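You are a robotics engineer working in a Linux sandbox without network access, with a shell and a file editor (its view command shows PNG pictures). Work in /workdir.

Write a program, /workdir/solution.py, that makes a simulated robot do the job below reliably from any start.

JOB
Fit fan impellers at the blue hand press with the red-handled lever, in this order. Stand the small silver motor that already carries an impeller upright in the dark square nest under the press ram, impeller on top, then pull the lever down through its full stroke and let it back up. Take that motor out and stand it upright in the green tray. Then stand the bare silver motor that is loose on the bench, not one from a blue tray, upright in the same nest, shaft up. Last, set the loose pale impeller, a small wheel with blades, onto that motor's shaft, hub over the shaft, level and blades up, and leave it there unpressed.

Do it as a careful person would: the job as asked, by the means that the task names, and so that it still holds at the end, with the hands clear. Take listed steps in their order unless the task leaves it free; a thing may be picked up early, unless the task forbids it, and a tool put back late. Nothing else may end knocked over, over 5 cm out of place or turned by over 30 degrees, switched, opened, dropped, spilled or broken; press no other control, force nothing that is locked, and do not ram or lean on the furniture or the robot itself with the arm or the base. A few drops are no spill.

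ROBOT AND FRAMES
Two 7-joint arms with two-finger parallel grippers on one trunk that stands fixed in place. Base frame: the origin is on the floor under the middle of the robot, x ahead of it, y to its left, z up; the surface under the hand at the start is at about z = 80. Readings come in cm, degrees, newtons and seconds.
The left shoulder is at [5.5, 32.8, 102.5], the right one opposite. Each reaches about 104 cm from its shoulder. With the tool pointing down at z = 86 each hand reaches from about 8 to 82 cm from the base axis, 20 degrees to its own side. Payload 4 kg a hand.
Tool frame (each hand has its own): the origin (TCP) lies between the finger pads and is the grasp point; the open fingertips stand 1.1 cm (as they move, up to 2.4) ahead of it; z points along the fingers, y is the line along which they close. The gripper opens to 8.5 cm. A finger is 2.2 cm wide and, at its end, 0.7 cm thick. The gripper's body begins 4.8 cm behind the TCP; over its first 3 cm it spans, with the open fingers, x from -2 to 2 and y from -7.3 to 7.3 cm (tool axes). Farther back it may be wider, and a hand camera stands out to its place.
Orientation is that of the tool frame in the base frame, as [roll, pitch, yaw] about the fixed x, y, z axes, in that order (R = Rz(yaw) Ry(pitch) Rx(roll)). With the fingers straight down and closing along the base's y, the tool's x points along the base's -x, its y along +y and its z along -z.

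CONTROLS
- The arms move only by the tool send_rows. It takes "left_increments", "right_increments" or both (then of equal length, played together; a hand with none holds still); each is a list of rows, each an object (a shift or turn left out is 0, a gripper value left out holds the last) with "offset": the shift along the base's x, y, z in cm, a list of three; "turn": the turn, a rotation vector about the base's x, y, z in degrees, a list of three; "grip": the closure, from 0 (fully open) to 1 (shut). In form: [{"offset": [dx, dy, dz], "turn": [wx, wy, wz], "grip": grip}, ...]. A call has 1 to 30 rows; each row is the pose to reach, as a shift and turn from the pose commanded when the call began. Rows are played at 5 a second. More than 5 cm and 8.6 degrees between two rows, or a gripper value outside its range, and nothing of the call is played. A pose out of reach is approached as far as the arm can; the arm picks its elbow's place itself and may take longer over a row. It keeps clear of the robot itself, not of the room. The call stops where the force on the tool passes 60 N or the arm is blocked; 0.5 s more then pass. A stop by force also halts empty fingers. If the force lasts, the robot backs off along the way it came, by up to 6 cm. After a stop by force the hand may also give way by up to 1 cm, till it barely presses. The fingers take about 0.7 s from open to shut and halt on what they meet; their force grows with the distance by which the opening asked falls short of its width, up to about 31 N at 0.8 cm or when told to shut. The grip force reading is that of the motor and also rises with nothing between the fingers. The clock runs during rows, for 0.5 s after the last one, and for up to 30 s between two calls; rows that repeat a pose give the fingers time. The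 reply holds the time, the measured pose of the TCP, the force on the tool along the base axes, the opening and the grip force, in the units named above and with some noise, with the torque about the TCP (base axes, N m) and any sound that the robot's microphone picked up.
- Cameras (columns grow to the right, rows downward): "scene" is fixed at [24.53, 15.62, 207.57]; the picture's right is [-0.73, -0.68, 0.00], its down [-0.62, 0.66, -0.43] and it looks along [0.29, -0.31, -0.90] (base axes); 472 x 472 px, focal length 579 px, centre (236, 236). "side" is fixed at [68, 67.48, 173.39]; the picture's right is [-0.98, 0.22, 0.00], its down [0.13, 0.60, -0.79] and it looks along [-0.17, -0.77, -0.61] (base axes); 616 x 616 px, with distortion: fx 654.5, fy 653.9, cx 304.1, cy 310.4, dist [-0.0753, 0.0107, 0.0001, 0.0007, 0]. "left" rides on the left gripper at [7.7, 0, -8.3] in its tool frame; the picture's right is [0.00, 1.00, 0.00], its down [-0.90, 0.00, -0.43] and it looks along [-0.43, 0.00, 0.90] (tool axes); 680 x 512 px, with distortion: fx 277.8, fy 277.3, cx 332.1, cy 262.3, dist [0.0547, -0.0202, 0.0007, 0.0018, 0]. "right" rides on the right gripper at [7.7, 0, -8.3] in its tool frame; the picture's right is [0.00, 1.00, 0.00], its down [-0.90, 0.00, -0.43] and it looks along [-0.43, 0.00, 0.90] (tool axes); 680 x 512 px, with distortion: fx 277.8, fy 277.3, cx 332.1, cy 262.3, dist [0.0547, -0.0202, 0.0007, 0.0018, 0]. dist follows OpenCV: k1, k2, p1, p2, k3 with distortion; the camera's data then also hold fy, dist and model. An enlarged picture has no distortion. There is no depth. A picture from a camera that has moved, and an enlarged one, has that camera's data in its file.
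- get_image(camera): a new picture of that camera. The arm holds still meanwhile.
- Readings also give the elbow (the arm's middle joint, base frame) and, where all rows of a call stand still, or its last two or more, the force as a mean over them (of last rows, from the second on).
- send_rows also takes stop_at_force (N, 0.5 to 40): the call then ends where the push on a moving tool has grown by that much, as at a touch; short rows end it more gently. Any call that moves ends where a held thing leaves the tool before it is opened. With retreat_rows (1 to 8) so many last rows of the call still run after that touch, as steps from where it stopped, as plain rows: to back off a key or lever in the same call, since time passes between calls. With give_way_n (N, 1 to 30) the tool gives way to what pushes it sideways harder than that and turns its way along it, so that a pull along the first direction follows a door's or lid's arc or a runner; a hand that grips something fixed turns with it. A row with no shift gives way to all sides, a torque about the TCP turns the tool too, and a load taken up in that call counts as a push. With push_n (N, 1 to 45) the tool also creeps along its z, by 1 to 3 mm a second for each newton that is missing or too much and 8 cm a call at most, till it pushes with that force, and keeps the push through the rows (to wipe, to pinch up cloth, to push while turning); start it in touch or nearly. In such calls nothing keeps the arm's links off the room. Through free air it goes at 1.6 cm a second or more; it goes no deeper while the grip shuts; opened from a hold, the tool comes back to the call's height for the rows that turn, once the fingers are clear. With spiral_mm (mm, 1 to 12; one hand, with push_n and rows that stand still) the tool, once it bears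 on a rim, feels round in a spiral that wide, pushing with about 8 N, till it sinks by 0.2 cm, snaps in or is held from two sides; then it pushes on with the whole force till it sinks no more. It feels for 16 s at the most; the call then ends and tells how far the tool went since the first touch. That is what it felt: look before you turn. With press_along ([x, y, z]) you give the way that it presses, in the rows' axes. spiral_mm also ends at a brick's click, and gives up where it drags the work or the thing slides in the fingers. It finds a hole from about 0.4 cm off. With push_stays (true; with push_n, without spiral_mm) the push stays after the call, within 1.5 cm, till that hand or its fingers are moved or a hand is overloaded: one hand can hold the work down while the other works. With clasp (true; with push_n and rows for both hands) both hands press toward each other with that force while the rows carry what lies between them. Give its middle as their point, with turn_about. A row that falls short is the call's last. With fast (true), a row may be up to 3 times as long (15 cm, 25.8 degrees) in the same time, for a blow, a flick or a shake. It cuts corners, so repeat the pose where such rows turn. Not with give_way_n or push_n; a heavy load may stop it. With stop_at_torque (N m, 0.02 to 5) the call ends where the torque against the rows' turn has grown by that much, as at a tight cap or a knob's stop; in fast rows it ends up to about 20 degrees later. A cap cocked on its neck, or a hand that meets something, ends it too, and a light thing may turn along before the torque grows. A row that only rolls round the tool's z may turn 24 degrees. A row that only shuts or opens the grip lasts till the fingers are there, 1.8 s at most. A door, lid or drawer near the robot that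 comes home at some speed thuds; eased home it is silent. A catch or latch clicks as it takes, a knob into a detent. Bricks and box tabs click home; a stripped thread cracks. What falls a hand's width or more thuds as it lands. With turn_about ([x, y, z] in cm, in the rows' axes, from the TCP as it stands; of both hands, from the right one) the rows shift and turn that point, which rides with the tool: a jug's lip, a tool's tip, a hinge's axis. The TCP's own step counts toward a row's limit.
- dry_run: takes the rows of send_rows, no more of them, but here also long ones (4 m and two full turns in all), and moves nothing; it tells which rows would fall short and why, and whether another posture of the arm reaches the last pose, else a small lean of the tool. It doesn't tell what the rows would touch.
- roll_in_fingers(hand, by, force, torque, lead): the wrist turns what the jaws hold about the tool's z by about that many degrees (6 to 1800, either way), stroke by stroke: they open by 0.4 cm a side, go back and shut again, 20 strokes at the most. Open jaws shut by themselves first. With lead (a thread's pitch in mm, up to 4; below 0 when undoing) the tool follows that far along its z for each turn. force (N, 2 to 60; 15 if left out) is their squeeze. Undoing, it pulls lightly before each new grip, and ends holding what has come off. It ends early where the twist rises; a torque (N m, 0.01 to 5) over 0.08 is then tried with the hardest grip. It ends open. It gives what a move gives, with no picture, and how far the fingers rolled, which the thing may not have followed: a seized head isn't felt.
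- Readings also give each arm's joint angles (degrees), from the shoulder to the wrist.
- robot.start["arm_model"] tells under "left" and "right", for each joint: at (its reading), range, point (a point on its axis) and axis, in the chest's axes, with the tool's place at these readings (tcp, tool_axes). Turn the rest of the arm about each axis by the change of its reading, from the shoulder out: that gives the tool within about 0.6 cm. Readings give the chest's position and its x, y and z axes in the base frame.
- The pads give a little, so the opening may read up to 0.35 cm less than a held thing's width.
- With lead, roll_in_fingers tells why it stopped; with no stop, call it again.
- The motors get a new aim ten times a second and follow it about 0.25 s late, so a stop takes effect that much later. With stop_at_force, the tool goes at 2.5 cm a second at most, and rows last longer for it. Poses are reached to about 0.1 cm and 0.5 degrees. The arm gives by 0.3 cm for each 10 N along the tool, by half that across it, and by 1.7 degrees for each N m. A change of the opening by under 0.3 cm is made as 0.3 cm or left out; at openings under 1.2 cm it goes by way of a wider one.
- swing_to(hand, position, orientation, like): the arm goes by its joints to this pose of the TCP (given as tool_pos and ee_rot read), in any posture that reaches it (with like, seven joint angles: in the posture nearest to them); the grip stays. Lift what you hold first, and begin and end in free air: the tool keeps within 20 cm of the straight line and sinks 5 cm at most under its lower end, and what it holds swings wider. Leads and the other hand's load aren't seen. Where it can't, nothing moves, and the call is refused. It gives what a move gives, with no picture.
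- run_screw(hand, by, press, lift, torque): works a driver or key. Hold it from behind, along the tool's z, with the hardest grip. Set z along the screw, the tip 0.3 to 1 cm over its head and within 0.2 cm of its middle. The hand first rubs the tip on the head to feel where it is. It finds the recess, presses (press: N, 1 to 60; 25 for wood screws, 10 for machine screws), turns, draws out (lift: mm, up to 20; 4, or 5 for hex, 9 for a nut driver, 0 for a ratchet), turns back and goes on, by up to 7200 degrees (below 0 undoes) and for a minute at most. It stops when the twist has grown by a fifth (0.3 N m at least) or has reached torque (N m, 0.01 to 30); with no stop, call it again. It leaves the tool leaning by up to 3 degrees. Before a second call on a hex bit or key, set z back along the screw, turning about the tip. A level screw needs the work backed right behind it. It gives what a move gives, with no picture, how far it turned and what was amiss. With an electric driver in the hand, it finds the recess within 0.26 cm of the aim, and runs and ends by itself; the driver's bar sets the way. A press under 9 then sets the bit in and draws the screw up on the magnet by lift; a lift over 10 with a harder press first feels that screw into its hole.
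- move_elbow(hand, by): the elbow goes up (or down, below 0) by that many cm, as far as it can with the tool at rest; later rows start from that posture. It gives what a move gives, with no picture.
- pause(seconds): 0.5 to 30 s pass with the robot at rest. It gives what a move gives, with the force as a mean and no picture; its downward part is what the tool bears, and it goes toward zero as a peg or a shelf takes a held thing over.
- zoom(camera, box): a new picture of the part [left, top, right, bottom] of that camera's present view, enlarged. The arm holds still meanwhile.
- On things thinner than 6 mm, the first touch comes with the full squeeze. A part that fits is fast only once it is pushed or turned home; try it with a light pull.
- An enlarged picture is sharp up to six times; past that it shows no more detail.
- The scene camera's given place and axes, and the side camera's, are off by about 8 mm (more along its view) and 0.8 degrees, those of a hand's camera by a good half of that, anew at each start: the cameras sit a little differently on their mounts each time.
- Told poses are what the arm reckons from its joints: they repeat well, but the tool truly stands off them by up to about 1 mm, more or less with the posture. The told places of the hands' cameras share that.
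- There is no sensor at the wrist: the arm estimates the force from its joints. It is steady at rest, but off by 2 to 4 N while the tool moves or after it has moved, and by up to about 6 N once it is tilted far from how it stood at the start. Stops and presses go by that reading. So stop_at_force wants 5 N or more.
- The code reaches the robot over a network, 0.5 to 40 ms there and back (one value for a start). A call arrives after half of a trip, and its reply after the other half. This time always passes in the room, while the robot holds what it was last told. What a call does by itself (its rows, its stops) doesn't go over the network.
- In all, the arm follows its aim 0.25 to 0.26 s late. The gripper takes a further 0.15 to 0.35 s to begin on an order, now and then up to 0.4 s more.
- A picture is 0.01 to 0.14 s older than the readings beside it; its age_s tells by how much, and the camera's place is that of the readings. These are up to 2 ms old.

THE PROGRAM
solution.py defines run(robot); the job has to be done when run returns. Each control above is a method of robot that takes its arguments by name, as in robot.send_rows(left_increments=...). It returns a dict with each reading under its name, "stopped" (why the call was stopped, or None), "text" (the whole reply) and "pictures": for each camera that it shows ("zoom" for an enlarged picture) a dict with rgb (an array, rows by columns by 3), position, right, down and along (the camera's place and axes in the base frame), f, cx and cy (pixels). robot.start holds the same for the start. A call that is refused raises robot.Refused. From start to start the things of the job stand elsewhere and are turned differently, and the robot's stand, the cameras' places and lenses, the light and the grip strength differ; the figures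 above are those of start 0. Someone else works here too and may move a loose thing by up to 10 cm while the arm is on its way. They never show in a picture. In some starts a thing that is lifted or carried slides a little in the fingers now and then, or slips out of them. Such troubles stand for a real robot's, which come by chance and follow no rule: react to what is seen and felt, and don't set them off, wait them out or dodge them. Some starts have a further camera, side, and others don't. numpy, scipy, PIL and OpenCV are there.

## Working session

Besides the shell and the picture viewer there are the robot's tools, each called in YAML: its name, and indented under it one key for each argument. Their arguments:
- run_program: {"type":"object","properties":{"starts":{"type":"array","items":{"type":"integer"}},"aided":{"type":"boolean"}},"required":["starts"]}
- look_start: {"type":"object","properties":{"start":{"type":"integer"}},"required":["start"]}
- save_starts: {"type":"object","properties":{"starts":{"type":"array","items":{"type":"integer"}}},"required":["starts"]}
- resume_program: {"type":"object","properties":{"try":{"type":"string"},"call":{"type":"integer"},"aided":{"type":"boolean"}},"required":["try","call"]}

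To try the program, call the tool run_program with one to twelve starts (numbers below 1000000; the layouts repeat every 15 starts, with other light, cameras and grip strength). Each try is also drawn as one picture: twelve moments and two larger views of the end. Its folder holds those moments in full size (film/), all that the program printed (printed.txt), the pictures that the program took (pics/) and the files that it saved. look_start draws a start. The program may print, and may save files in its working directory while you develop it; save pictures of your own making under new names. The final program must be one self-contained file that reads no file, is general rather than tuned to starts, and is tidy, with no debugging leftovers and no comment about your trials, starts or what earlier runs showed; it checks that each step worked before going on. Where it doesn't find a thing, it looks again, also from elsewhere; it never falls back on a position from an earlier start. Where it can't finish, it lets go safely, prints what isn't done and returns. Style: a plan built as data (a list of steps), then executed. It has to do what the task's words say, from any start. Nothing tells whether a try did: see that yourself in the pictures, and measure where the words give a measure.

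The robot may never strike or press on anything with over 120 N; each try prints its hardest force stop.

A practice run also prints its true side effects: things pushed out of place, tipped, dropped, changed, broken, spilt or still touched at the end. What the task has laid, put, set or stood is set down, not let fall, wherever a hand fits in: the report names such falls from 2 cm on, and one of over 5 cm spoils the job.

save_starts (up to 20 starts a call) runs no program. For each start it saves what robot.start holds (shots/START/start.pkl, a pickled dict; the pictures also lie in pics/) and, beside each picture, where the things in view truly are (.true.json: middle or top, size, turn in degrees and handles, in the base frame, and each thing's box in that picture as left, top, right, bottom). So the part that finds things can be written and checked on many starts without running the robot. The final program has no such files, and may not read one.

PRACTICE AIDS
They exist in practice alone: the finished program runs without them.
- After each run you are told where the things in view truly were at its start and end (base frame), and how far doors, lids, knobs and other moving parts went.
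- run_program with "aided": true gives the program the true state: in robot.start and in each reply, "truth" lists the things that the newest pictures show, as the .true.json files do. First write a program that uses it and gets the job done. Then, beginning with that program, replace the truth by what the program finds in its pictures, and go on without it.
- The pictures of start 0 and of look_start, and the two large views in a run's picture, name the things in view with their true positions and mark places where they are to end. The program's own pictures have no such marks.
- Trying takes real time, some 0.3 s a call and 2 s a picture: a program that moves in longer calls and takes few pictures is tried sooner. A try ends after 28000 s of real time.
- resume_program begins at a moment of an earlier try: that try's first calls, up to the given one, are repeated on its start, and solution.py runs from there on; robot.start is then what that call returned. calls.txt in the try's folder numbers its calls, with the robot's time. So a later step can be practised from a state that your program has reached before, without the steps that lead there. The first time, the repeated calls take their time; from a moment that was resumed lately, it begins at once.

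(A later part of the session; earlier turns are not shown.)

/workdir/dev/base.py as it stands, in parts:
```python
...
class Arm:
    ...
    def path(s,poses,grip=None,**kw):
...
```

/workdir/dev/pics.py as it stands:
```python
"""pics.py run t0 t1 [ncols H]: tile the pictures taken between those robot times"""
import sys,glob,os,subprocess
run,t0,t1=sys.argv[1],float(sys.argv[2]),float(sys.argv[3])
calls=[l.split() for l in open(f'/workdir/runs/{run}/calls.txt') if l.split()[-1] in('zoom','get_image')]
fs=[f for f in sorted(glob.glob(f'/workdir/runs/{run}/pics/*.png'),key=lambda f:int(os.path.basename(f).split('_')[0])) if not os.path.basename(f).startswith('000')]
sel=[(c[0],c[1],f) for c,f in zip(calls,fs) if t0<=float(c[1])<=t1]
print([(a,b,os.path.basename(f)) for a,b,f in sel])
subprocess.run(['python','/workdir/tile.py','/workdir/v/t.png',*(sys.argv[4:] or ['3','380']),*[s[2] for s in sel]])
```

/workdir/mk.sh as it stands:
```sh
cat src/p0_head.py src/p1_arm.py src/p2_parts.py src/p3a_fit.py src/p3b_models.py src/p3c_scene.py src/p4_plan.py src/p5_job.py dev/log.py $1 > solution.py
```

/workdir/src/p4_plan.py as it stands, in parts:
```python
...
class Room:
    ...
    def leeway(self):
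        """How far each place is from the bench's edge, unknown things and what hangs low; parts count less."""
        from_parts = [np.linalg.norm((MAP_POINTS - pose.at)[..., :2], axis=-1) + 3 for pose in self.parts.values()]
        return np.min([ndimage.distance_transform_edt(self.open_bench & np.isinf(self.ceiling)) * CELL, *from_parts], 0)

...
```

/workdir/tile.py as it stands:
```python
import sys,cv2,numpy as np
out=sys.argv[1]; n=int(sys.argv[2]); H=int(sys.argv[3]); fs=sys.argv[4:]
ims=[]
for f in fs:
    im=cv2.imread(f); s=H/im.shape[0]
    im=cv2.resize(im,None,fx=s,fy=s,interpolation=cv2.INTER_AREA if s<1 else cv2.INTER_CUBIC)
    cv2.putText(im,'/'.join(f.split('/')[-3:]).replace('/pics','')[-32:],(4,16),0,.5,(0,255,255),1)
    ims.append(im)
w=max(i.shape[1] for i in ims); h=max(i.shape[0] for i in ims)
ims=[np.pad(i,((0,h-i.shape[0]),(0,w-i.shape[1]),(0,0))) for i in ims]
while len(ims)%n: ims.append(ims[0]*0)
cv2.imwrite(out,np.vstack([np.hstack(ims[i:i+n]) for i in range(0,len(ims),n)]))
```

View /workdir/v/t.png

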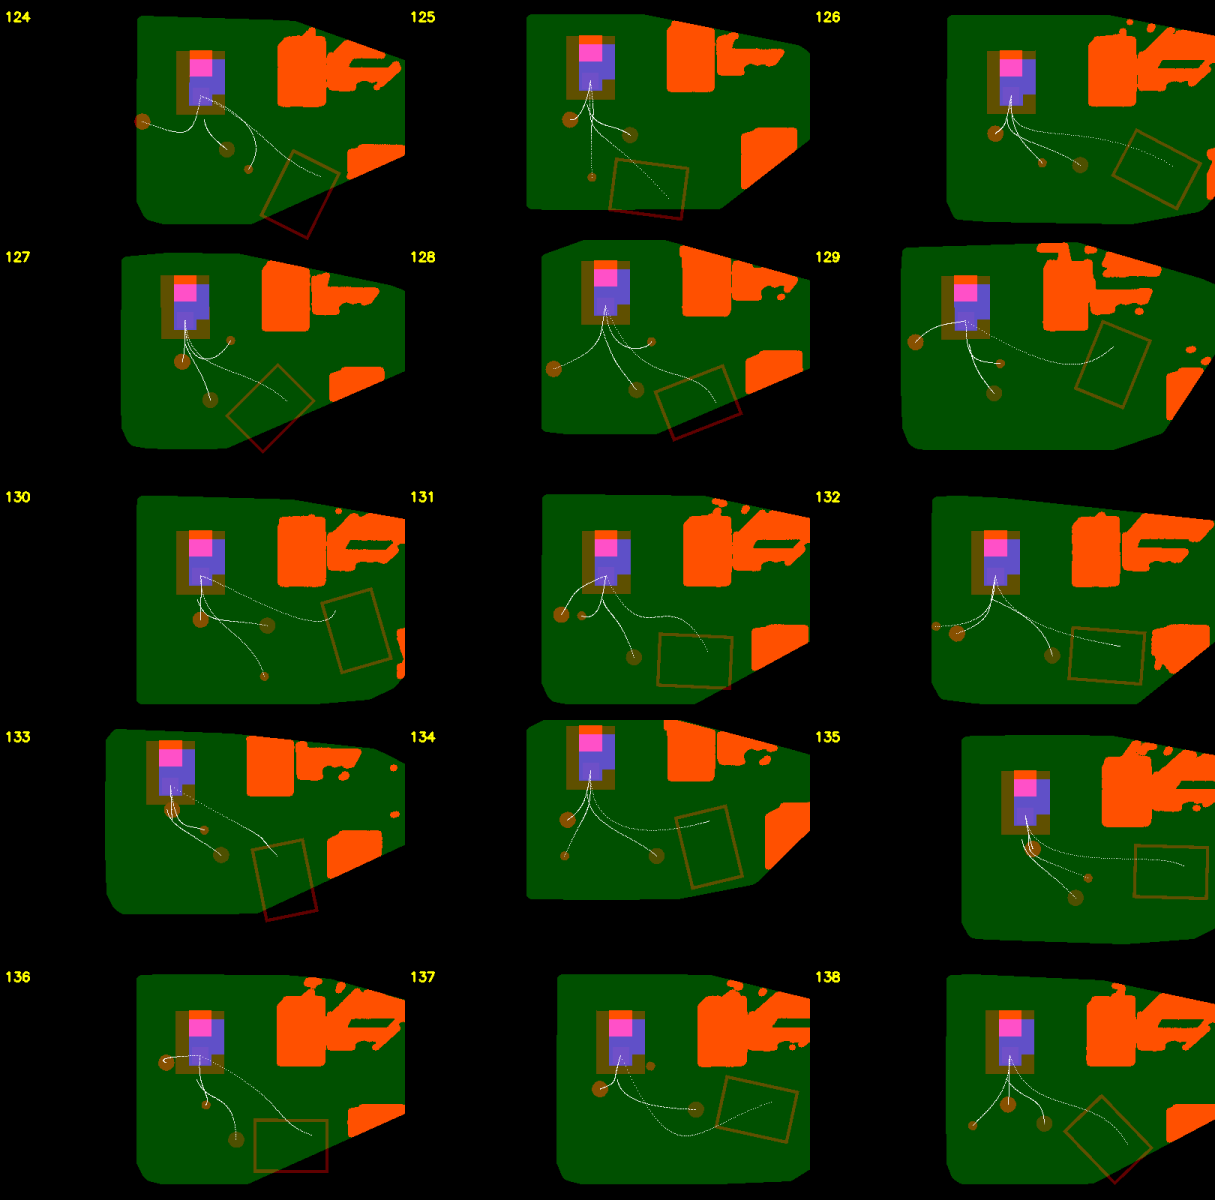

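```bash
cd /workdir && python - <<'E'
import sys; sys.path.insert(0,'dev'); from sub import *
sub('p4_plan.py',('axis=-1) + 3 for pose','axis=-1) + 5 for pose'))
E
sh mk.sh && python dev/near.py | cut -c1-120 | awk '{print $1,$4,$8,"|",$12,$16}' | tr '\n' ';'; sh mkm.sh '{"edge bare motor": (-3, 0, -11, -9, 1.8), "edge pressed motor": (-4, -1, -12, -9, 1.8)}'
```

```text
124 25.8 3.4 | 8.8 4.4;125 25.5 4.4 | 24.5 3.7;126 25.8 4.3 | 10.3 3.4;127 25.5 4.8 | 14.3 3.6;128 25.5 3.7 | 10.4 3.5;129 25.8 4.5 | 9.4 3.8;130 25.5 4.7 | 8.2 4.5;131 25.8 4.5 | 10.9 3.2;132 25.5 3.6 | 10.5 3.7;133 25.3 5.5 | 10.5 4.3;134 25.8 3.8 | 13.2 3.3;135 24.5 5.6 | 11.2 4.2;136 25.5 3.8 | 10.8 4.4;137 25.8 4.8 | 9.2 3.6;138 25.5 4.6 | 13.1 3.7;
```

run_program:
  starts: [167,168,169,170,171,172]

```text
start 167: the program ran to its end; ended at 843 s after 493 calls; force stops 0; side effects: motor new tipped; motor new was dropped, not set down; picture: runs/044_start167/film.png
truly, at the start (base frame, cm): motor with loose impeller middle [56.8, 9.9, 82.6], turned 165.0 degrees; arbor press nest top [68.0, 3.0, 83.8], turned -90.0 degrees; arbor press lever middle [74.5, -3.0, 116.3], turned to -0.0 degrees (shut 0.0, open 100.0); passed tray top [50.0, -42.3, 80.4], turned -102.0 degrees; untested small motor middle [64.5, -7.0, 82.6], turned 7.0 degrees; unchecked impeller middle [50.0, -22.0, 80.8], turned -64.0 degrees; motor tester ram middle [70.0, -30.0, 103.9], slid to 0.0 (shut 0.0, open 8.5); passed tray middle [50.0, -42.3, 81.5], turned -102.0 degrees; impeller middle [56.8, 9.9, 85.5], slid to 0.0 (shut 0.0, open 0.5); motor tester power switch middle [67.5, -42.7, 84.8], turned to 0.0 degrees (shut 0.0, open 70.0); arbor press ram middle [68.0, 3.0, 106.5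], slid to -0.0 (shut 0.0, open 6.0); motor tester start button middle [68.1, -48.0, 84.5], slid to -0.0 (shut 0.0, open 0.4)
truly, at the end (base frame, cm): motor with loose impeller middle [52.7, -47.2, 83.0], turned 158.0 degrees; arbor press nest top [68.0, 3.0, 83.8], turned -90.0 degrees; arbor press lever middle [74.5, -3.0, 116.3], turned to -0.0 degrees (shut 0.0, open 100.0); passed tray top [50.0, -42.3, 80.4], turned -102.0 degrees; untested small motor middle [69.2, -6.5, 81.4], turned -89.0 degrees; unchecked impeller middle [50.0, -22.0, 80.8], turned -64.0 degrees; motor tester ram middle [70.0, -30.0, 103.9], slid to 0.0 (shut 0.0, open 8.5); passed tray middle [50.0, -42.3, 81.5], turned -102.0 degrees; impeller middle [52.7, -47.2, 85.4], slid to 0.5 (shut 0.0, open 0.5); arbor press ram middle [68.0, 3.0, 106.5], slid to 0.0 (shut 0.0, open 6.0); motor bench tools drawer middle [42.0, -23.0, 69.0], slid to 0.0 (shut 0.0, open 35.2); motor reject tray middle [40.0, -68.7, 82.5], turned 0.0 degrees; motor tester power switch middle [67.5, -42.7, 84.8], turned to 0.0 degrees (shut 0.0, open 70.0)
truly, parts that move: arbor press lever turns from 0 (shut) to 100 (open) degrees: -0 at the start, -0 to 100 on the way, -0 at the end; motor tester ram slides from 0 (shut) to 85 (open) mm: 0 at the start, 0 to 0 on the way, 0 at the end; impeller slides from 0 (shut) to 5 (open) mm: 0 at the start, 0 to 5 on the way, 5 at the end; motor tester power switch turns from 0 (shut) to 70 (open) degrees: 0 at the start, 0 to 0 on the way, 0 at the end; arbor press ram slides from 0 (shut) to 60 (open) mm: -0 at the start, -0 to 60 on the way, 0 at the end; motor tester start button slides from 0 (shut) to 4 (open) mm: -0 at the start, -0 to -0 on the way, -0 at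 the end; impeller balancer power switch turns from 0 (shut) to 70 (open) degrees: 0 at the start, 0 to 0 on the way, 0 at the end; motor bench tools drawer slides from 0 (shut) to 352 (open) mm: 0 at the start, 0 to 0 on the way, 0 at the end
Trouble while trying to stand that motor in the green tray: practice mishap.
Trouble while trying to stand that motor in the green tray: the arm was stopped: stopped in row 7 (left hand): the held thing left the tool; the commanded pose is now the measured one.
Trouble while trying to stand the bare motor in the nest: no free way for the hand.
Trouble while trying to stand the bare motor in the nest: the arm was stopped: stopped in row 7 (left hand): the held thing left the tool; the commanded pose is now the measured one.
Trouble while trying to stand the bare motor in the nest: the arm was stopped: stopped in row 20 (left hand): the held thing left the tool; the commanded pose is now the measured one.
Trouble while trying to stand the bare motor in the nest: practice mishap.
Trouble while trying to stand the bare motor in the nest: the fingers did not close on the fallen bare motor.
Trouble while getting clear: no free way for the hand.
Trouble while trying to stand the bare motor in the nest: no free way to take the fallen bare motor and set it down.
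Trouble while trying to stand the bare motor in the nest: no free way to take the fallen bare motor and set it down.
Trouble while trying to stand the bare motor in the nest: no free way to take the fallen bare motor and set it down.
Not done: stand the bare motor in the nest; measure where its shaft stands; set the loose impeller on that shaft; take the hand away.

start 168: the program ran to its end; ended at 333 s after 196 calls; force stops 0; side effects: rotor tipped; picture: runs/044_start168/film.png
truly, at the start (base frame, cm): motor with loose impeller middle [51.6, 8.8, 82.6], turned -58.0 degrees; arbor press nest top [68.0, 8.0, 83.8], turned -90.0 degrees; arbor press lever middle [74.5, 2.0, 116.3], turned to -0.0 degrees (shut 0.0, open 100.0); passed tray top [39.9, -24.6, 80.4], turned -136.0 degrees; untested small motor middle [44.6, 20.5, 82.6], turned 142.0 degrees; unchecked impeller middle [45.3, -3.3, 80.8], turned 5.0 degrees; passed tray middle [39.9, -24.6, 81.5], turned -136.0 degrees; motor tester ram middle [70.0, -25.0, 103.9], slid to 0.0 (shut 0.0, open 8.5); motor reject tray middle [40.0, -51.1, 82.5], turned 0.0 degrees; impeller middle [51.6, 8.8, 85.5], slid to 0.0 (shut 0.0, open 0.5); arbor press ram middle [68.0, 8.0, 106.5], slid to -0.0 (shut 0.0, open 6.0); motor tester power switch middle [67.5, -37.7, 84.8], turned to 0.0 degrees (shut 0.0, open 70.0); motor tester start button middle [68.1, -43.0, 84.5], slid to -0.0 (shut 0.0, open 0.4)
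truly, at the end (base frame, cm): motor with loose impeller middle [62.3, -2.5, 82.0], turned 61.0 degrees; arbor press nest top [68.0, 8.0, 83.8], turned -90.0 degrees; arbor press lever middle [74.5, 2.0, 116.3], turned to -0.0 degrees (shut 0.0, open 100.0); passed tray top [39.9, -24.6, 80.4], turned -136.0 degrees; untested small motor middle [44.6, 20.5, 82.6], turned 142.0 degrees; unchecked impeller middle [45.3, -3.3, 80.8], turned 5.0 degrees; impeller middle [64.4, -3.5, 82.6], slid to 0.5 (shut 0.0, open 0.5); arbor press ram middle [68.0, 8.0, 106.5], slid to 0.0 (shut 0.0, open 6.0); motor tester ram middle [70.0, -25.0, 103.9], slid to 0.0 (shut 0.0, open 8.5); passed tray middle [39.9, -24.6, 81.5], turned -136.0 degrees; motor bench tools drawer middle [42.0, -18.0, 69.0], slid to 0.0 (shut 0.0, open 35.2); motor tester power switch middle [67.5, -37.7, 84.8], turned to 0.0 degrees (shut 0.0, open 70.0); motor tester start button middle [68.1, -43.0, 84.5], slid to -0.0 (shut 0.0, open 0.4); motor reject tray middle [40.0, -51.1, 82.5], turned 0.0 degrees; to check tray middle [38.0, -76.1, 81.5], turned -90.0 degrees
truly, parts that move: arbor press lever turns from 0 (shut) to 100 (open) degrees: -0 at the start, -0 to 100 on the way, -0 at the end; motor tester ram slides from 0 (shut) to 85 (open) mm: 0 at the start, 0 to 0 on the way, 0 at the end; impeller slides from 0 (shut) to 5 (open) mm: 0 at the start, 0 to 5 on the way, 5 at the end; arbor press ram slides from 0 (shut) to 60 (open) mm: -0 at the start, -0 to 60 on the way, 0 at the end; motor tester power switch turns from 0 (shut) to 70 (open) degrees: 0 at the start, 0 to 0 on the way, 0 at the end; motor tester start button slides from 0 (shut) to 4 (open) mm: -0 at the start, -0 to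 -0 on the way, -0 at the end; impeller balancer power switch turns from 0 (shut) to 70 (open) degrees: 0 at the start, 0 to 0 on the way, 0 at the end; motor bench tools drawer slides from 0 (shut) to 352 (open) mm: 0 at the start, 0 to 0 on the way, 0 at the end
Trouble while trying to stand that motor in the green tray: practice mishap.
Trouble while trying to stand that motor in the green tray: the fingers did not close on the fallen pressed motor.
Trouble while trying to stand that motor in the green tray: the fingers did not close on the fallen pressed motor.
Trouble while trying to stand that motor in the green tray: the fingers did not close on the fallen pressed motor.
Trouble while trying to stand that motor in the green tray: the fingers did not close on the fallen pressed motor.
Trouble while trying to stand that motor in the green tray: the fingers did not close on the fallen pressed motor.
Trouble while trying to stand that motor in the green tray: the fingers did not close on the fallen pressed motor.
Trouble while trying to stand that motor in the green tray: the fingers did not close on the fallen pressed motor.
Not done: stand that motor in the green tray; stand the bare motor in the nest; measure where its shaft stands; set the loose impeller on that shaft; take the hand away.

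start 169: the program ran to its end; ended at 486 s after 314 calls; force stops 0; side effects: motor new tipped; motor new was dropped, not set down; untested small motor was let fall 5 cm into its place; picture: runs/044_start169/film.png
truly, at the start (base frame, cm): motor with loose impeller middle [59.3, 27.4, 82.6], turned 174.0 degrees; arbor press nest top [68.0, 8.0, 83.8], turned -90.0 degrees; arbor press lever middle [74.5, 2.0, 116.3], turned to -0.0 degrees (shut 0.0, open 100.0); passed tray top [35.1, -25.1, 80.4], turned 153.0 degrees; untested small motor middle [43.4, -8.0, 82.6], turned -25.0 degrees; unchecked impeller middle [50.0, -0.7, 80.8], turned 171.0 degrees; passed tray middle [35.1, -25.1, 81.5], turned 153.0 degrees; motor reject tray middle [40.0, -47.8, 82.5], turned 0.0 degrees; motor tester ram middle [70.0, -25.0, 103.9], slid to 0.0 (shut 0.0, open 8.5); impeller middle [59.3, 27.4, 85.5], slid to 0.0 (shut 0.0, open 0.5); arbor press ram middle [68.0, 8.0, 106.5], slid to -0.0 (shut 0.0, open 6.0); motor tester power switch middle [67.5, -37.7, 84.8], turned to 0.0 degrees (shut 0.0, open 70.0); motor tester start button middle [68.1, -43.0, 84.5], slid to -0.0 (shut 0.0, open 0.4)
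truly, at the end (base frame, cm): motor with loose impeller middle [38.3, -30.4, 83.0], turned 154.0 degrees; arbor press nest top [68.0, 8.0, 83.8], turned -90.0 degrees; arbor press lever middle [74.5, 2.0, 116.3], turned to -0.0 degrees (shut 0.0, open 100.0); passed tray top [35.1, -25.1, 80.4], turned 153.0 degrees; untested small motor middle [68.2, -2.7, 81.4], turned 72.0 degrees; unchecked impeller middle [50.0, -0.7, 80.8], turned 171.0 degrees; impeller middle [38.3, -30.4, 85.4], slid to 0.5 (shut 0.0, open 0.5); passed tray middle [35.1, -25.1, 81.5], turned 153.0 degrees; motor tester ram middle [70.0, -25.0, 103.9], slid to 0.0 (shut 0.0, open 8.5); motor reject tray middle [40.0, -47.8, 82.5], turned 0.0 degrees; motor bench tools drawer middle [42.0, -18.0, 69.0], slid to 0.0 (shut 0.0, open 35.2); to check tray middle [38.0, -72.8, 81.5], turned -90.0 degrees; motor tester power switch middle [67.5, -37.7, 84.8], turned to 0.0 degrees (shut 0.0, open 70.0); arbor press ram middle [68.0, 8.0, 106.5], slid to 0.0 (shut 0.0, open 6.0); motor tester start button middle [68.1, -43.0, 84.5], slid to -0.0 (shut 0.0, open 0.4)
truly, parts that move: arbor press lever turns from 0 (shut) to 100 (open) degrees: -0 at the start, -0 to 100 on the way, -0 at the end; motor tester ram slides from 0 (shut) to 85 (open) mm: 0 at the start, 0 to 0 on the way, 0 at the end; impeller slides from 0 (shut) to 5 (open) mm: 0 at the start, 0 to 5 on the way, 5 at the end; arbor press ram slides from 0 (shut) to 60 (open) mm: -0 at the start, -0 to 60 on the way, 0 at the end; motor tester power switch turns from 0 (shut) to 70 (open) degrees: 0 at the start, 0 to 0 on the way, 0 at the end; motor tester start button slides from 0 (shut) to 4 (open) mm: -0 at the start, -0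 to -0 on the way, -0 at the end; impeller balancer power switch turns from 0 (shut) to 70 (open) degrees: 0 at the start, 0 to 0 on the way, 0 at the end; motor bench tools drawer slides from 0 (shut) to 352 (open) mm: 0 at the start, 0 to 0 on the way, 0 at the end
Trouble while trying to stand that motor in the green tray: practice mishap.
Trouble while trying to stand the bare motor in the nest: practice mishap.
Trouble while trying to stand the bare motor in the nest: no free way to take the fallen bare motor and set it down.
Trouble while trying to stand the bare motor in the nest: no free way to take the fallen bare motor and set it down.
Trouble while trying to stand the bare motor in the nest: no free way to take the fallen bare motor and set it down.
Trouble while trying to stand the bare motor in the nest: no free way to take the fallen bare motor and set it down.
Trouble while trying to stand the bare motor in the nest: no free way to take the fallen bare motor and set it down.
Trouble while trying to stand the bare motor in the nest: no free way to take the fallen bare motor and set it down.
Trouble while trying to stand the bare motor in the nest: no free way to take the fallen bare motor and set it down.
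Not done: stand the bare motor in the nest; measure where its shaft stands; set the loose impeller on that shaft; take the hand away.

start 170: the program ran to its end; ended at 621 s after 386 calls; force stops 0; side effects: motor new tipped; motor new was dropped, not set down; untested small motor was let fall 5 cm into its place; picture: runs/044_start170/film.png
truly, at the start (base frame, cm): motor with loose impeller middle [60.0, 19.8, 82.6], turned -91.0 degrees; arbor press nest top [73.0, 13.0, 83.8], turned -90.0 degrees; arbor press lever middle [79.5, 7.0, 116.3], turned to -0.0 degrees (shut 0.0, open 100.0); passed tray top [36.9, -6.4, 80.4], turned 83.0 degrees; untested small motor middle [40.8, 12.5, 82.6], turned 114.0 degrees; unchecked impeller middle [54.9, -0.2, 80.8], turned 118.0 degrees; motor reject tray middle [45.0, -44.3, 82.5], turned 0.0 degrees; impeller middle [60.0, 19.8, 85.5], slid to 0.0 (shut 0.0, open 0.5); motor tester ram middle [75.0, -20.0, 103.9], slid to 0.0 (shut 0.0, open 8.5); arbor press ram middle [73.0, 13.0, 106.5], slid to -0.0 (shut 0.0, open 6.0); passed tray middle [36.9, -6.4, 81.5], turned 83.0 degrees; motor tester power switch middle [72.5, -32.7, 84.8], turned to 0.0 degrees (shut 0.0, open 70.0)
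truly, at the end (base frame, cm): motor with loose impeller middle [34.0, -11.7, 83.0], turned 142.0 degrees; arbor press nest top [73.0, 13.0, 83.8], turned -90.0 degrees; arbor press lever middle [79.5, 7.0, 116.3], turned to -0.0 degrees (shut 0.0, open 100.0); passed tray top [36.9, -6.4, 80.4], turned 83.0 degrees; untested small motor middle [72.0, 3.2, 81.4], turned 86.0 degrees; unchecked impeller middle [54.9, -0.2, 80.8], turned 118.0 degrees; impeller middle [34.0, -11.7, 85.4], slid to 0.5 (shut 0.0, open 0.5); passed tray middle [36.9, -6.4, 81.5], turned 83.0 degrees; motor reject tray middle [45.0, -44.3, 82.5], turned 0.0 degrees; motor tester ram middle [75.0, -20.0, 103.9], slid to 0.0 (shut 0.0, open 8.5); motor bench tools drawer middle [47.0, -13.0, 69.0], slid to 0.0 (shut 0.0, open 35.2); to check tray middle [43.0, -69.3, 81.5], turned -90.0 degrees; motor tester power switch middle [72.5, -32.7, 84.8], turned to 0.0 degrees (shut 0.0, open 70.0)
truly, parts that move: arbor press lever turns from 0 (shut) to 100 (open) degrees: -0 at the start, -0 to 100 on the way, -0 at the end; impeller slides from 0 (shut) to 5 (open) mm: 0 at the start, 0 to 5 on the way, 5 at the end; motor tester ram slides from 0 (shut) to 85 (open) mm: 0 at the start, 0 to 0 on the way, 0 at the end; arbor press ram slides from 0 (shut) to 60 (open) mm: -0 at the start, -0 to 60 on the way, 0 at the end; motor tester power switch turns from 0 (shut) to 70 (open) degrees: 0 at the start, 0 to 0 on the way, 0 at the end; impeller balancer power switch turns from 0 (shut) to 70 (open) degrees: 0 at the start, 0 to 0 on the way, 0 at the end; motor bench tools drawer slides from 0 (shut) to 352 (open) mm: 0 at the start, 0 to 0 on the way, 0 at the end; motor tester start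 button slides from 0 (shut) to 4 (open) mm: -0 at the start, -0 to -0 on the way, -0 at the end
Trouble while trying to stand that motor in the green tray: practice mishap.
Trouble while trying to stand that motor in the green tray: the arm was stopped: stopped in row 25 (left hand): the held thing left the tool; the commanded pose is now the measured one.
Trouble while trying to stand that motor in the green tray: the arm was stopped: stopped in row 10 (left hand): the held thing left the tool; the commanded pose is now the measured one.
Trouble while trying to stand that motor in the green tray: the arm was stopped: stopped in row 10 (left hand): the held thing left the tool; the commanded pose is now the measured one.
Trouble while trying to stand that motor in the green tray: the arm was stopped: stopped in row 13 (left hand): the held thing left the tool; the commanded pose is now the measured one.
Trouble while trying to stand the bare motor in the nest: practice mishap.
Trouble while trying to stand the bare motor in the nest: no free way to take the fallen bare motor and set it down.
Trouble while trying to stand the bare motor in the nest: no free way to take the fallen bare motor and set it down.
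Trouble while trying to stand the bare motor in the nest: no free way to take the fallen bare motor and set it down.
Trouble while trying to stand the bare motor in the nest: no free way to take the fallen bare motor and set it down.
Trouble while trying to stand the bare motor in the nest: no free way to take the fallen bare motor and set it down.
Trouble while trying to stand the bare motor in the nest: no free way to take the fallen bare motor and set it down.
Trouble while trying to stand the bare motor in the nest: no free way to take the fallen bare motor and set it down.
Not done: stand the bare motor in the nest; measure where its shaft stands; set the loose impeller on that shaft; take the hand away.

start 171: the program ran to its end; ended at 487 s after 294 calls; force stops 0; side effects: none; picture: runs/044_start171/film.png
truly, at the start (base frame, cm): motor with loose impeller middle [55.2, 13.2, 82.6], turned -124.0 degrees; arbor press nest top [68.0, 8.0, 83.8], turned -90.0 degrees; arbor press lever middle [74.5, 2.0, 116.3], turned to -0.0 degrees (shut 0.0, open 100.0); passed tray top [43.4, -40.5, 80.4], turned -118.0 degrees; untested small motor middle [45.5, -2.4, 82.6], turned 126.0 degrees; unchecked impeller middle [44.8, -15.0, 80.8], turned -134.0 degrees; passed tray middle [43.4, -40.5, 81.5], turned -118.0 degrees; motor tester ram middle [70.0, -25.0, 103.9], slid to 0.0 (shut 0.0, open 8.5); impeller middle [55.2, 13.2, 85.5], slid to 0.0 (shut 0.0, open 0.5); arbor press ram middle [68.0, 8.0, 106.5], slid to -0.0 (shut 0.0, open 6.0); motor tester power switch middle [67.5, -37.7, 84.8], turned to 0.0 degrees (shut 0.0, open 70.0); motor tester start button middle [68.1, -43.0, 84.5], slid to -0.0 (shut 0.0, open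 0.4); motor reject tray middle [40.0, -64.3, 82.5], turned 0.0 degrees
truly, at the end (base frame, cm): motor with loose impeller middle [44.6, -45.7, 83.0], turned -69.0 degrees; arbor press nest top [68.0, 8.0, 83.8], turned -90.0 degrees; arbor press lever middle [74.5, 2.0, 116.3], turned to -0.0 degrees (shut 0.0, open 100.0); passed tray top [43.4, -40.5, 80.4], turned -118.0 degrees; untested small motor middle [67.9, 8.1, 86.4], turned 53.0 degrees; unchecked impeller middle [67.9, 8.1, 89.9], turned -97.0 degrees; arbor press ram middle [68.0, 8.0, 106.5], slid to 0.0 (shut 0.0, open 6.0); motor tester ram middle [70.0, -25.0, 103.9], slid to 0.0 (shut 0.0, open 8.5); motor reject tray middle [40.0, -64.3, 82.5], turned 0.0 degrees; motor bench tools drawer middle [42.0, -18.0, 69.0], slid to 0.0 (shut 0.0, open 35.2); impeller middle [44.6, -45.7, 85.4], slid to 0.5 (shut 0.0, open 0.5)
truly, parts that move: arbor press lever turns from 0 (shut) to 100 (open) degrees: -0 at the start, -0 to 100 on the way, -0 at the end; motor tester ram slides from 0 (shut) to 85 (open) mm: 0 at the start, 0 to 0 on the way, 0 at the end; impeller slides from 0 (shut) to 5 (open) mm: 0 at the start, 0 to 5 on the way, 5 at the end; arbor press ram slides from 0 (shut) to 60 (open) mm: -0 at the start, -0 to 60 on the way, 0 at the end; motor tester power switch turns from 0 (shut) to 70 (open) degrees: 0 at the start, 0 to 0 on the way, 0 at the end; motor tester start button slides from 0 (shut) to 4 (open) mm: -0 at the start, -0 to -0 on the way, -0 at the end; impeller balancer power switch turns from 0 (shut) to 70 (open) degrees: 0 at the start, 0 to 0 on the way, 0 at the end; motor bench tools drawer slides from 0 (shut) to 352 (open) mm: 0 at the start, 0 to 0 on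 the way, 0 at the end
Trouble while trying to stand that motor in the green tray: practice mishap.
Trouble while trying to stand the bare motor in the nest: practice mishap.
The job is done.

start 172: the program ran to its end; ended at 737 s after 544 calls; force stops 0; side effects: motor new tipped; motor new on the floor; picture: runs/044_start172/film.png
truly, at the start (base frame, cm): motor with loose impeller middle [59.3, 14.0, 82.6], turned 149.0 degrees; arbor press nest top [73.0, 13.0, 83.8], turned -90.0 degrees; arbor press lever middle [79.5, 7.0, 116.3], turned to -0.0 degrees (shut 0.0, open 100.0); passed tray top [43.7, -15.3, 80.4], turned 135.0 degrees; untested small motor middle [66.4, -2.2, 82.6], turned -148.0 degrees; unchecked impeller middle [46.5, 4.6, 80.8], turned -154.0 degrees; motor reject tray middle [45.0, -41.9, 82.5], turned 0.0 degrees; passed tray middle [43.7, -15.3, 81.5], turned 135.0 degrees; impeller middle [59.3, 14.0, 85.5], slid to 0.0 (shut 0.0, open 0.5); motor tester ram middle [75.0, -20.0, 103.9], slid to 0.0 (shut 0.0, open 8.5); arbor press ram middle [73.0, 13.0, 106.5], slid to -0.0 (shut 0.0, open 6.0)
truly, at the end (base frame, cm): motor with loose impeller middle [48.1, -22.5, 83.0], turned 99.0 degrees; arbor press nest top [73.0, 13.0, 83.8], turned -90.0 degrees; arbor press lever middle [79.5, 7.0, 116.3], turned to -0.0 degrees (shut 0.0, open 100.0); passed tray top [43.7, -15.3, 80.4], turned 135.0 degrees; untested small motor middle [28.0, 21.1, 1.4], turned 153.0 degrees; unchecked impeller middle [46.5, 4.6, 80.8], turned -154.0 degrees; to check tray middle [43.0, -66.9, 81.5], turned -90.0 degrees; arbor press ram middle [73.0, 13.0, 106.5], slid to 0.0 (shut 0.0, open 6.0)
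truly, parts that move: arbor press lever turns from 0 (shut) to 100 (open) degrees: -0 at the start, -0 to 100 on the way, -0 at the end; impeller slides from 0 (shut) to 5 (open) mm: 0 at the start, 0 to 5 on the way, 5 at the end; motor tester ram slides from 0 (shut) to 85 (open) mm: 0 at the start, 0 to 0 on the way, 0 at the end; arbor press ram slides from 0 (shut) to 60 (open) mm: -0 at the start, -0 to 60 on the way, 0 at the end; impeller balancer power switch turns from 0 (shut) to 70 (open) degrees: 0 at the start, 0 to 0 on the way, 0 at the end; motor bench tools drawer slides from 0 (shut) to 352 (open) mm: 0 at the start, 0 to 0 on the way, 0 at the end; motor tester power switch turns from 0 (shut) to 70 (open) degrees: 0 at the start, 0 to 0 on the way, 0 at the end; motor tester start button slides from 0 (shut) to 4 (open) mm: -0 at the start, -0 to -0 on the way, -0 at the end
Trouble while trying to stand that motor in the green tray: practice mishap.
Trouble while trying to stand the bare motor in the nest: practice mishap.
Trouble while trying to stand the bare motor in the nest: the arm was stopped: stopped in row 8 (left hand): the held thing left the tool; the commanded pose is now the measured one.
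Trouble while trying to stand the bare motor in the nest: the arm was stopped: stopped in row 14 (left hand): the held thing left the tool; the commanded pose is now the measured one.
Trouble while trying to stand the bare motor in the nest: the arm was stopped: stopped in row 23 (left hand): the held thing left the tool; the commanded pose is now the measured one.
Trouble while trying to stand the bare motor in the nest: the bare motor is not to be seen.
Trouble while trying to stand the bare motor in the nest: the bare motor is not to be seen.
Trouble while trying to stand the bare motor in the nest: the bare motor is not to be seen.
Trouble while trying to stand the bare motor in the nest: the bare motor is not to be seen.
Not done: stand the bare motor in the nest; measure where its shaft stands; set the loose impeller on that shaft; take the hand away.
```

```bash
cd /workdir && for n in 168 172; do echo == $n; grep -E "TROUBLE|MISHAP|TAKEN|snapped|LETGO|DONE|>>|draw back|STOP|fallen" runs/044_start$n/log.txt | sed -E "s/\['(move|run|attempt).*//; s/the arm was stopped: stopped in row [0-9]+ \(left hand\): the held thing left the tool; the commanded pose is now the measured one/SLIP/; /STOP stopped/d" | cut -c1-150 | awk '/MISHAP/{c++} c>=('$n'==168?1:2)' | head -42; done
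```

```text
== 168
144 MISHAP edge pressed motor [-3.11 -11.36 2.55]
144 TROUBLE Trouble('practice mishap') [63.47 -3.13 85.92 -11.32] 70.10 6.36 
144 LETGO
148 candidate fallen pressed motor 0.98 [62.50 -3.25 80.19]
150 fallen pressed motor 0.88 [62.49 -3.33 82.59] -18.01 15.39
150    snapped fallen pressed motor [62.65 -3.36 80.09]
172 fallen pressed motor 0.87 [62.76 -3.43 82.16] -17.60 15.20
172    snapped fallen pressed motor [62.77 -3.42 80.09]
181 TAKEN fallen pressed motor 25 2.80 6.64
181 TROUBLE Trouble('the fingers did not close on the fallen pressed motor') [62.69 -3.70 83.03 57.47] 25.30 6.64 
181 LETGO
185 candidate fallen pressed motor 1.00 [61.75 -3.00 80.19]
186 fallen pressed motor 0.87 [62.77 -3.36 82.17] -18.40 15.45
186    snapped fallen pressed motor [62.78 -3.35 80.09]
194 fallen pressed motor 0.87 [62.79 -3.33 82.16] -18.37 15.68
194    snapped fallen pressed motor [62.80 -3.32 80.09]
203 TAKEN fallen pressed motor 25 2.80 6.64
203 TROUBLE Trouble('the fingers did not close on the fallen pressed motor') [62.59 -3.57 82.96 56.59] 24.90 6.64 
203 LETGO
207 candidate fallen pressed motor 1.01 [61.75 -3.00 80.19]
208 fallen pressed motor 0.87 [62.73 -3.22 82.18] -20.00 15.56
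208    snapped fallen pressed motor [62.74 -3.21 80.09]
215 fallen pressed motor 0.88 [62.73 -3.22 82.15] -20.01 15.28
215    snapped fallen pressed motor [62.74 -3.21 80.09]
224 TAKEN fallen pressed motor 25 2.80 6.60
224 TROUBLE Trouble('the fingers did not close on the fallen pressed motor') [62.59 -3.47 82.99 55.06] 24.80 6.60 
224 LETGO
228 candidate fallen pressed motor 1.02 [61.75 -2.75 80.19]
229 fallen pressed motor 0.88 [62.71 -3.13 82.31] -21.22 14.74
229    snapped fallen pressed motor [62.70 -3.14 80.09]
236 fallen pressed motor 0.87 [62.72 -3.18 82.12] -21.28 14.84
236    snapped fallen pressed motor [62.73 -3.16 80.09]
245 TAKEN fallen pressed motor 25 2.80 6.64
245 TROUBLE Trouble('the fingers did not close on the fallen pressed motor') [62.53 -3.40 82.93 53.76] 25.30 6.64 
245 LETGO
249 candidate fallen pressed motor 1.00 [61.75 -2.75 80.19]
251 fallen pressed motor 0.88 [62.66 -3.00 82.29] -22.68 13.94
251    snapped fallen pressed motor [62.65 -3.00 80.09]
258 fallen pressed motor 0.87 [62.68 -3.03 82.15] -22.53 15.23
258    snapped fallen pressed motor [62.69 -3.02 80.09]
267 TAKEN fallen pressed motor 25 2.80 6.64
267 TROUBLE Trouble('the fingers did not close on the fallen pressed motor') [62.49 -3.20 82.97 52.34] 25.20 6.64 
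== 172
194 MISHAP edge bare motor [-0.40 -9.95 2.75]
194 TROUBLE Trouble('practice mishap') [71.39 3.31 86.87 -8.20] 70.00 5.40 
194 LETGO
197 candidate fallen bare motor 0.83 [98.75 29.75 80.11]
199 fallen bare motor 0.52 [100.34 32.68 81.64] 66.17 -7.10
199 candidate fallen bare motor 0.73 [70.25 0.50 80.11]
200 fallen bare motor 0.77 [70.33 0.28 81.22] -65.39 2.38
200 candidate fallen bare motor 0.69 [90.25 -14.25 80.11]
204 fallen bare motor 0.35 [88.91 -15.12 81.63] -84.54 -2.91
204    snapped fallen bare motor [70.25 0.32 80.01]
222 fallen bare motor 0.80 [70.24 0.30 81.52] -64.23 2.54
226 candidate fallen bare motor 0.87 [70.00 0.25 80.11]
227 fallen bare motor 0.77 [70.22 0.29 81.68] -65.15 1.87
227 candidate fallen bare motor 0.68 [71.00 -15.25 80.11]
232 fallen bare motor 0.35 [70.04 -16.35 81.64] 92.90 -16.68
232 candidate fallen bare motor 0.67 [70.00 -22.50 80.11]
233 fallen bare motor 0.38 [71.09 -20.92 80.89] 0.02 -6.22
233    snapped fallen bare motor [70.24 0.31 80.01]
240 TAKEN fallen bare motor 25 2.91 2.68
242 TROUBLE Trouble('SLIP') [62.41 0.52 85.51 -53.69] 25.40 0.00 
242 LETGO
248 candidate fallen bare motor 1.03 [66.50 -1.00 80.11]
249 fallen bare motor 0.79 [67.48 -2.21 81.33] -51.78 2.28
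249 candidate fallen bare motor 0.82 [70.00 -14.00 80.11]
250 fallen bare motor 0.42 [69.66 -14.05 82.24] -90.47 0.38
250    snapped fallen bare motor [67.46 -2.20 80.01]
257 fallen bare motor 0.72 [67.47 -2.27 81.71] -51.38 1.96
258 candidate fallen bare motor 0.80 [67.25 -2.25 80.11]
260 fallen bare motor 0.71 [67.48 -2.27 81.68] -51.39 1.73
260 candidate fallen bare motor 0.68 [70.50 -15.25 80.11]
261 fallen bare motor 0.43 [71.49 -13.29 80.87] -0.57 5.39
261 candidate fallen bare motor 0.67 [70.00 -22.00 80.11]
263 fallen bare motor 0.40 [71.36 -19.28 81.92] -0.04 2.26
263    snapped fallen bare motor [67.46 -2.25 80.01]
269 TAKEN fallen bare motor 25 2.91 2.75
280 LETGO
287 fallen bare motor 0.77 [58.08 9.62 81.67] -79.02 2.16
288 candidate fallen bare motor 0.79 [58.00 9.75 80.11]
290 fallen bare motor 0.76 [58.07 9.62 81.70] -79.29 1.98
290    snapped fallen bare motor [58.07 9.65 80.01]
296 fallen bare motor 0.79 [58.05 9.82 81.18] -79.01 -2.78
298 candidate fallen bare motor 0.97 [57.50 12.25 80.11]
```

```bash
cd /workdir && grep -E "TROUBLE|MISHAP|TAKEN|snapped|LETGO|DONE|>>|draw back|gone|touch" runs/044_start172/log.txt | sed -E "s/\['(move|run|attempt).*//; s/the arm was stopped: stopped in row [0-9]+ \(left hand\): the held thing left the tool; the commanded pose is now the measured one/SLIP/" | cut -c1-130 | awk '$1>=269' | head -50; echo == 167;  grep -E "TROUBLE|MISHAP|TAKEN|snapped|LETGO|DONE|>>|draw back|gone" runs/044_start167/log.txt | sed -E "s/the arm was stopped: stopped in row [0-9]+ \(left hand\): the held thing left the tool; the commanded pose is now the measured one/SLIP/; s/'(move|_put_and_knock|put|_carry_and_park|_carry_and_spill|_follow_and_lose):[0-9]+', //g" | cut -c1-170 | awk '/DONE stand that/{c++} c>=1' | head -48
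```

```text
269 TAKEN fallen bare motor 25 2.91 2.75
280   touch [0.04 -0.08 0.02] [-2.00 0.70 -2.90]
280 LETGO
290    snapped fallen bare motor [58.07 9.65 80.01]
299    snapped fallen bare motor [58.08 9.63 80.01]
305 TAKEN fallen bare motor -26 2.85 2.68
317   touch [0.03 -0.01 0.00] [-1.50 -0.40 1.20]
317 LETGO
328    snapped bare motor [49.12 15.61 80.01]
352    snapped bare motor [49.07 15.60 80.01]
358 TAKEN bare motor 70 2.75 2.72
361 TROUBLE Trouble('SLIP') [65.01 12.59 88.26 28.70] 69.80 0.00 
361 LETGO
391    snapped fallen bare motor [55.54 22.39 80.01]
411    snapped fallen bare motor [55.63 22.33 80.01]
418 TAKEN fallen bare motor -26 2.85 2.68
430   touch [0.05 -0.04 -0.01] [-2.70 0.90 0.70]
430 LETGO
436    snapped bare motor [46.54 25.42 80.01]
463    snapped bare motor [46.51 25.29 80.01]
468 TAKEN bare motor 70 2.75 2.72
474 TROUBLE Trouble('SLIP') [71.90 12.62 89.67 25.11] 70.00 0.00 
474 LETGO
477 >> heard: thud
544 TROUBLE Trouble('the bare motor is not to be seen') [35.95 35.98 107.95 -0.38] 36.00 8.51 
607 TROUBLE Trouble('the bare motor is not to be seen') [36.01 36.04 108.03 0.12] 35.90 8.51 
668 TROUBLE Trouble('the bare motor is not to be seen') [36.05 36.02 107.91 0.32] 35.90 8.51 
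730 TROUBLE Trouble('the bare motor is not to be seen') [35.99 36.04 107.97 0.12] 35.80 8.51 
== 167
365 DONE stand that motor in the green tray
380    snapped bare motor [64.95 -7.42 80.11]
380 draw back
396 TROUBLE Trouble('no free way for the hand') [46.94 -7.01 101.96 -44.70] -0.10 3.55 ['approach:1519', 'travel:1399', 'cross:1374']
421    snapped bare motor [64.98 -7.41 80.11]
426 TAKEN bare motor 70 5.95 0.32
428 TROUBLE Trouble('SLIP') [58.49 -9.67 88.65 20.18] 70.20 0.00 ['carry:1572', 'follow:1349', '_arm_follow_and_lose:1976', 'follow:253']
428 LETGO
439    snapped fallen bare motor [68.51 -9.34 79.67]
473    snapped fallen bare motor [68.08 -9.26 80.11]
492    snapped fallen bare motor [68.09 -9.27 80.11]
498 TAKEN fallen bare motor 25 2.91 2.69
503 TROUBLE Trouble('SLIP') [52.00 2.54 85.58 38.54] 25.10 0.00 ['carry:1572', 'follow:1349', '_arm_follow_and_lose:1976', 'follow:253']
503 LETGO
509    snapped fallen bare motor [53.36 -1.01 80.11]
537    snapped fallen bare motor [53.23 -1.03 80.11]
543 TAKEN fallen bare motor 66 2.11 5.29
553 LETGO
564    snapped fallen bare motor [53.85 10.21 80.11]
589    snapped fallen bare motor [54.02 10.32 80.11]
595 TAKEN fallen bare motor -26 2.85 2.64
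608 LETGO
616    snapped bare motor [44.84 4.20 80.11]
643    snapped bare motor [44.88 4.22 80.11]
649 TAKEN bare motor 70 2.75 2.72
656 MISHAP edge bare motor [-0.18 -10.17 2.75]
656 TROUBLE Trouble('practice mishap') [66.90 -6.93 87.01 -7.45] 69.90 5.41 ['_carry_and_spill:2008']
656 LETGO
694    snapped fallen bare motor [61.30 -7.68 80.11]
706 draw back
729    snapped fallen bare motor [61.51 -7.96 80.11]
739 TAKEN fallen bare motor 0 2.28 0.00
739 TROUBLE Trouble('the fingers did not close on the fallen bare motor') [61.55 -7.96 82.39 -83.60] 0.30 0.00 ['take:1545']
739 LETGO
741 draw back
747 TROUBLE clear Trouble('no free way for the hand') ['recover:1881', 'recover:1780', 'stand_clear:1765', 'cross:1374']
767    snapped fallen bare motor [68.75 -5.77 80.62]
792 TROUBLE Trouble('no free way to take the fallen bare motor and set it down') [41.99 -22.00 108.03 -14.90] 36.10 8.52 ['move:1671']
798    snapped fallen bare motor [69.36 -6.49 80.11]
814 TROUBLE Trouble('no free way to take the fallen bare motor and set it down') [41.97 -21.98 108.03 -14.96] 36.20 8.52 ['move:1671']
820    snapped fallen bare motor [69.39 -6.55 80.11]
836 TROUBLE Trouble('no free way to take the fallen bare motor and set it down') [42.01 -22.00 107.98 -14.97] 35.90 8.52 ['move:1671']
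843    snapped fallen bare motor [69.39 -6.52 80.11]
```

```bash
cd /workdir && awk '$1>=656 && $1<=768' runs/044_start167/log.txt | grep -v candidate | cut -c1-110 | head -40; python dev/pics.py 044_start167 720 768 4 300
```

```text
656 MISHAP edge bare motor [-0.18 -10.17 2.75]
656 TROUBLE Trouble('practice mishap') [66.90 -6.93 87.01 -7.45] 69.90 5.41 ['move:1667', '_put_and_knock:1938
656 LETGO
661 fallen bare motor 0.68 [61.41 -8.00 81.55] -158.90 0.11
666 fallen bare motor 0.55 [95.40 22.95 81.68] 96.93 3.69
667 fallen bare motor 0.33 [84.56 -23.56 80.95] -35.13 4.51
686 no fit bare motor [61.25 -5.50 80.21]
687 fallen bare motor 0.77 [61.22 -7.53 81.67] -159.34 1.68
692 fallen bare motor 0.29 [81.21 -21.83 82.16] -174.78 -0.55
694 fallen bare motor 0.45 [64.62 -24.23 81.62] -94.11 6.17
694    snapped fallen bare motor [61.30 -7.68 80.11]
702 tray 0.78 0.63 [50.14 -42.24 80.11] 77.62
706 draw back
722 fallen bare motor 0.81 [61.50 -8.02 81.65] -158.22 1.36
728 no fit bare motor [62.25 -8.50 80.21]
729 fallen bare motor 0.82 [61.51 -7.99 81.57] -158.60 0.51
729    snapped fallen bare motor [61.51 -7.96 80.11]
739 TAKEN fallen bare motor 0 2.28 0.00
739 TROUBLE Trouble('the fingers did not close on the fallen bare motor') [61.55 -7.96 82.39 -83.60] 0.30 0.00
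739 LETGO
741 draw back
747 TROUBLE clear Trouble('no free way for the hand') ['recover:1881', 'recover:1780', 'stand_clear:1765', 'cr
758 fallen bare motor 0.71 [68.75 -5.77 82.02] -178.11 0.82
762 fallen bare motor 0.68 [68.45 -5.39 82.41] -177.56 1.90
767 fallen bare motor 0.29 [82.12 -22.50 81.53] 166.36 4.84
767    snapped fallen bare motor [68.75 -5.77 80.62]
[('409', '721.1', '457_left.png'), ('411', '722.2', '459_zoom.png'), ('413', '727.8', '461_zoom.png'), ('415', '729.1', '463_zoom.png'), ('427', '756.2', '476_left.png'), ('429', '757.6', '478_zoom.png'), ('431', '761.9', '480_zoom.png'), ('433', '766.9', '482_zoom.png')]
```

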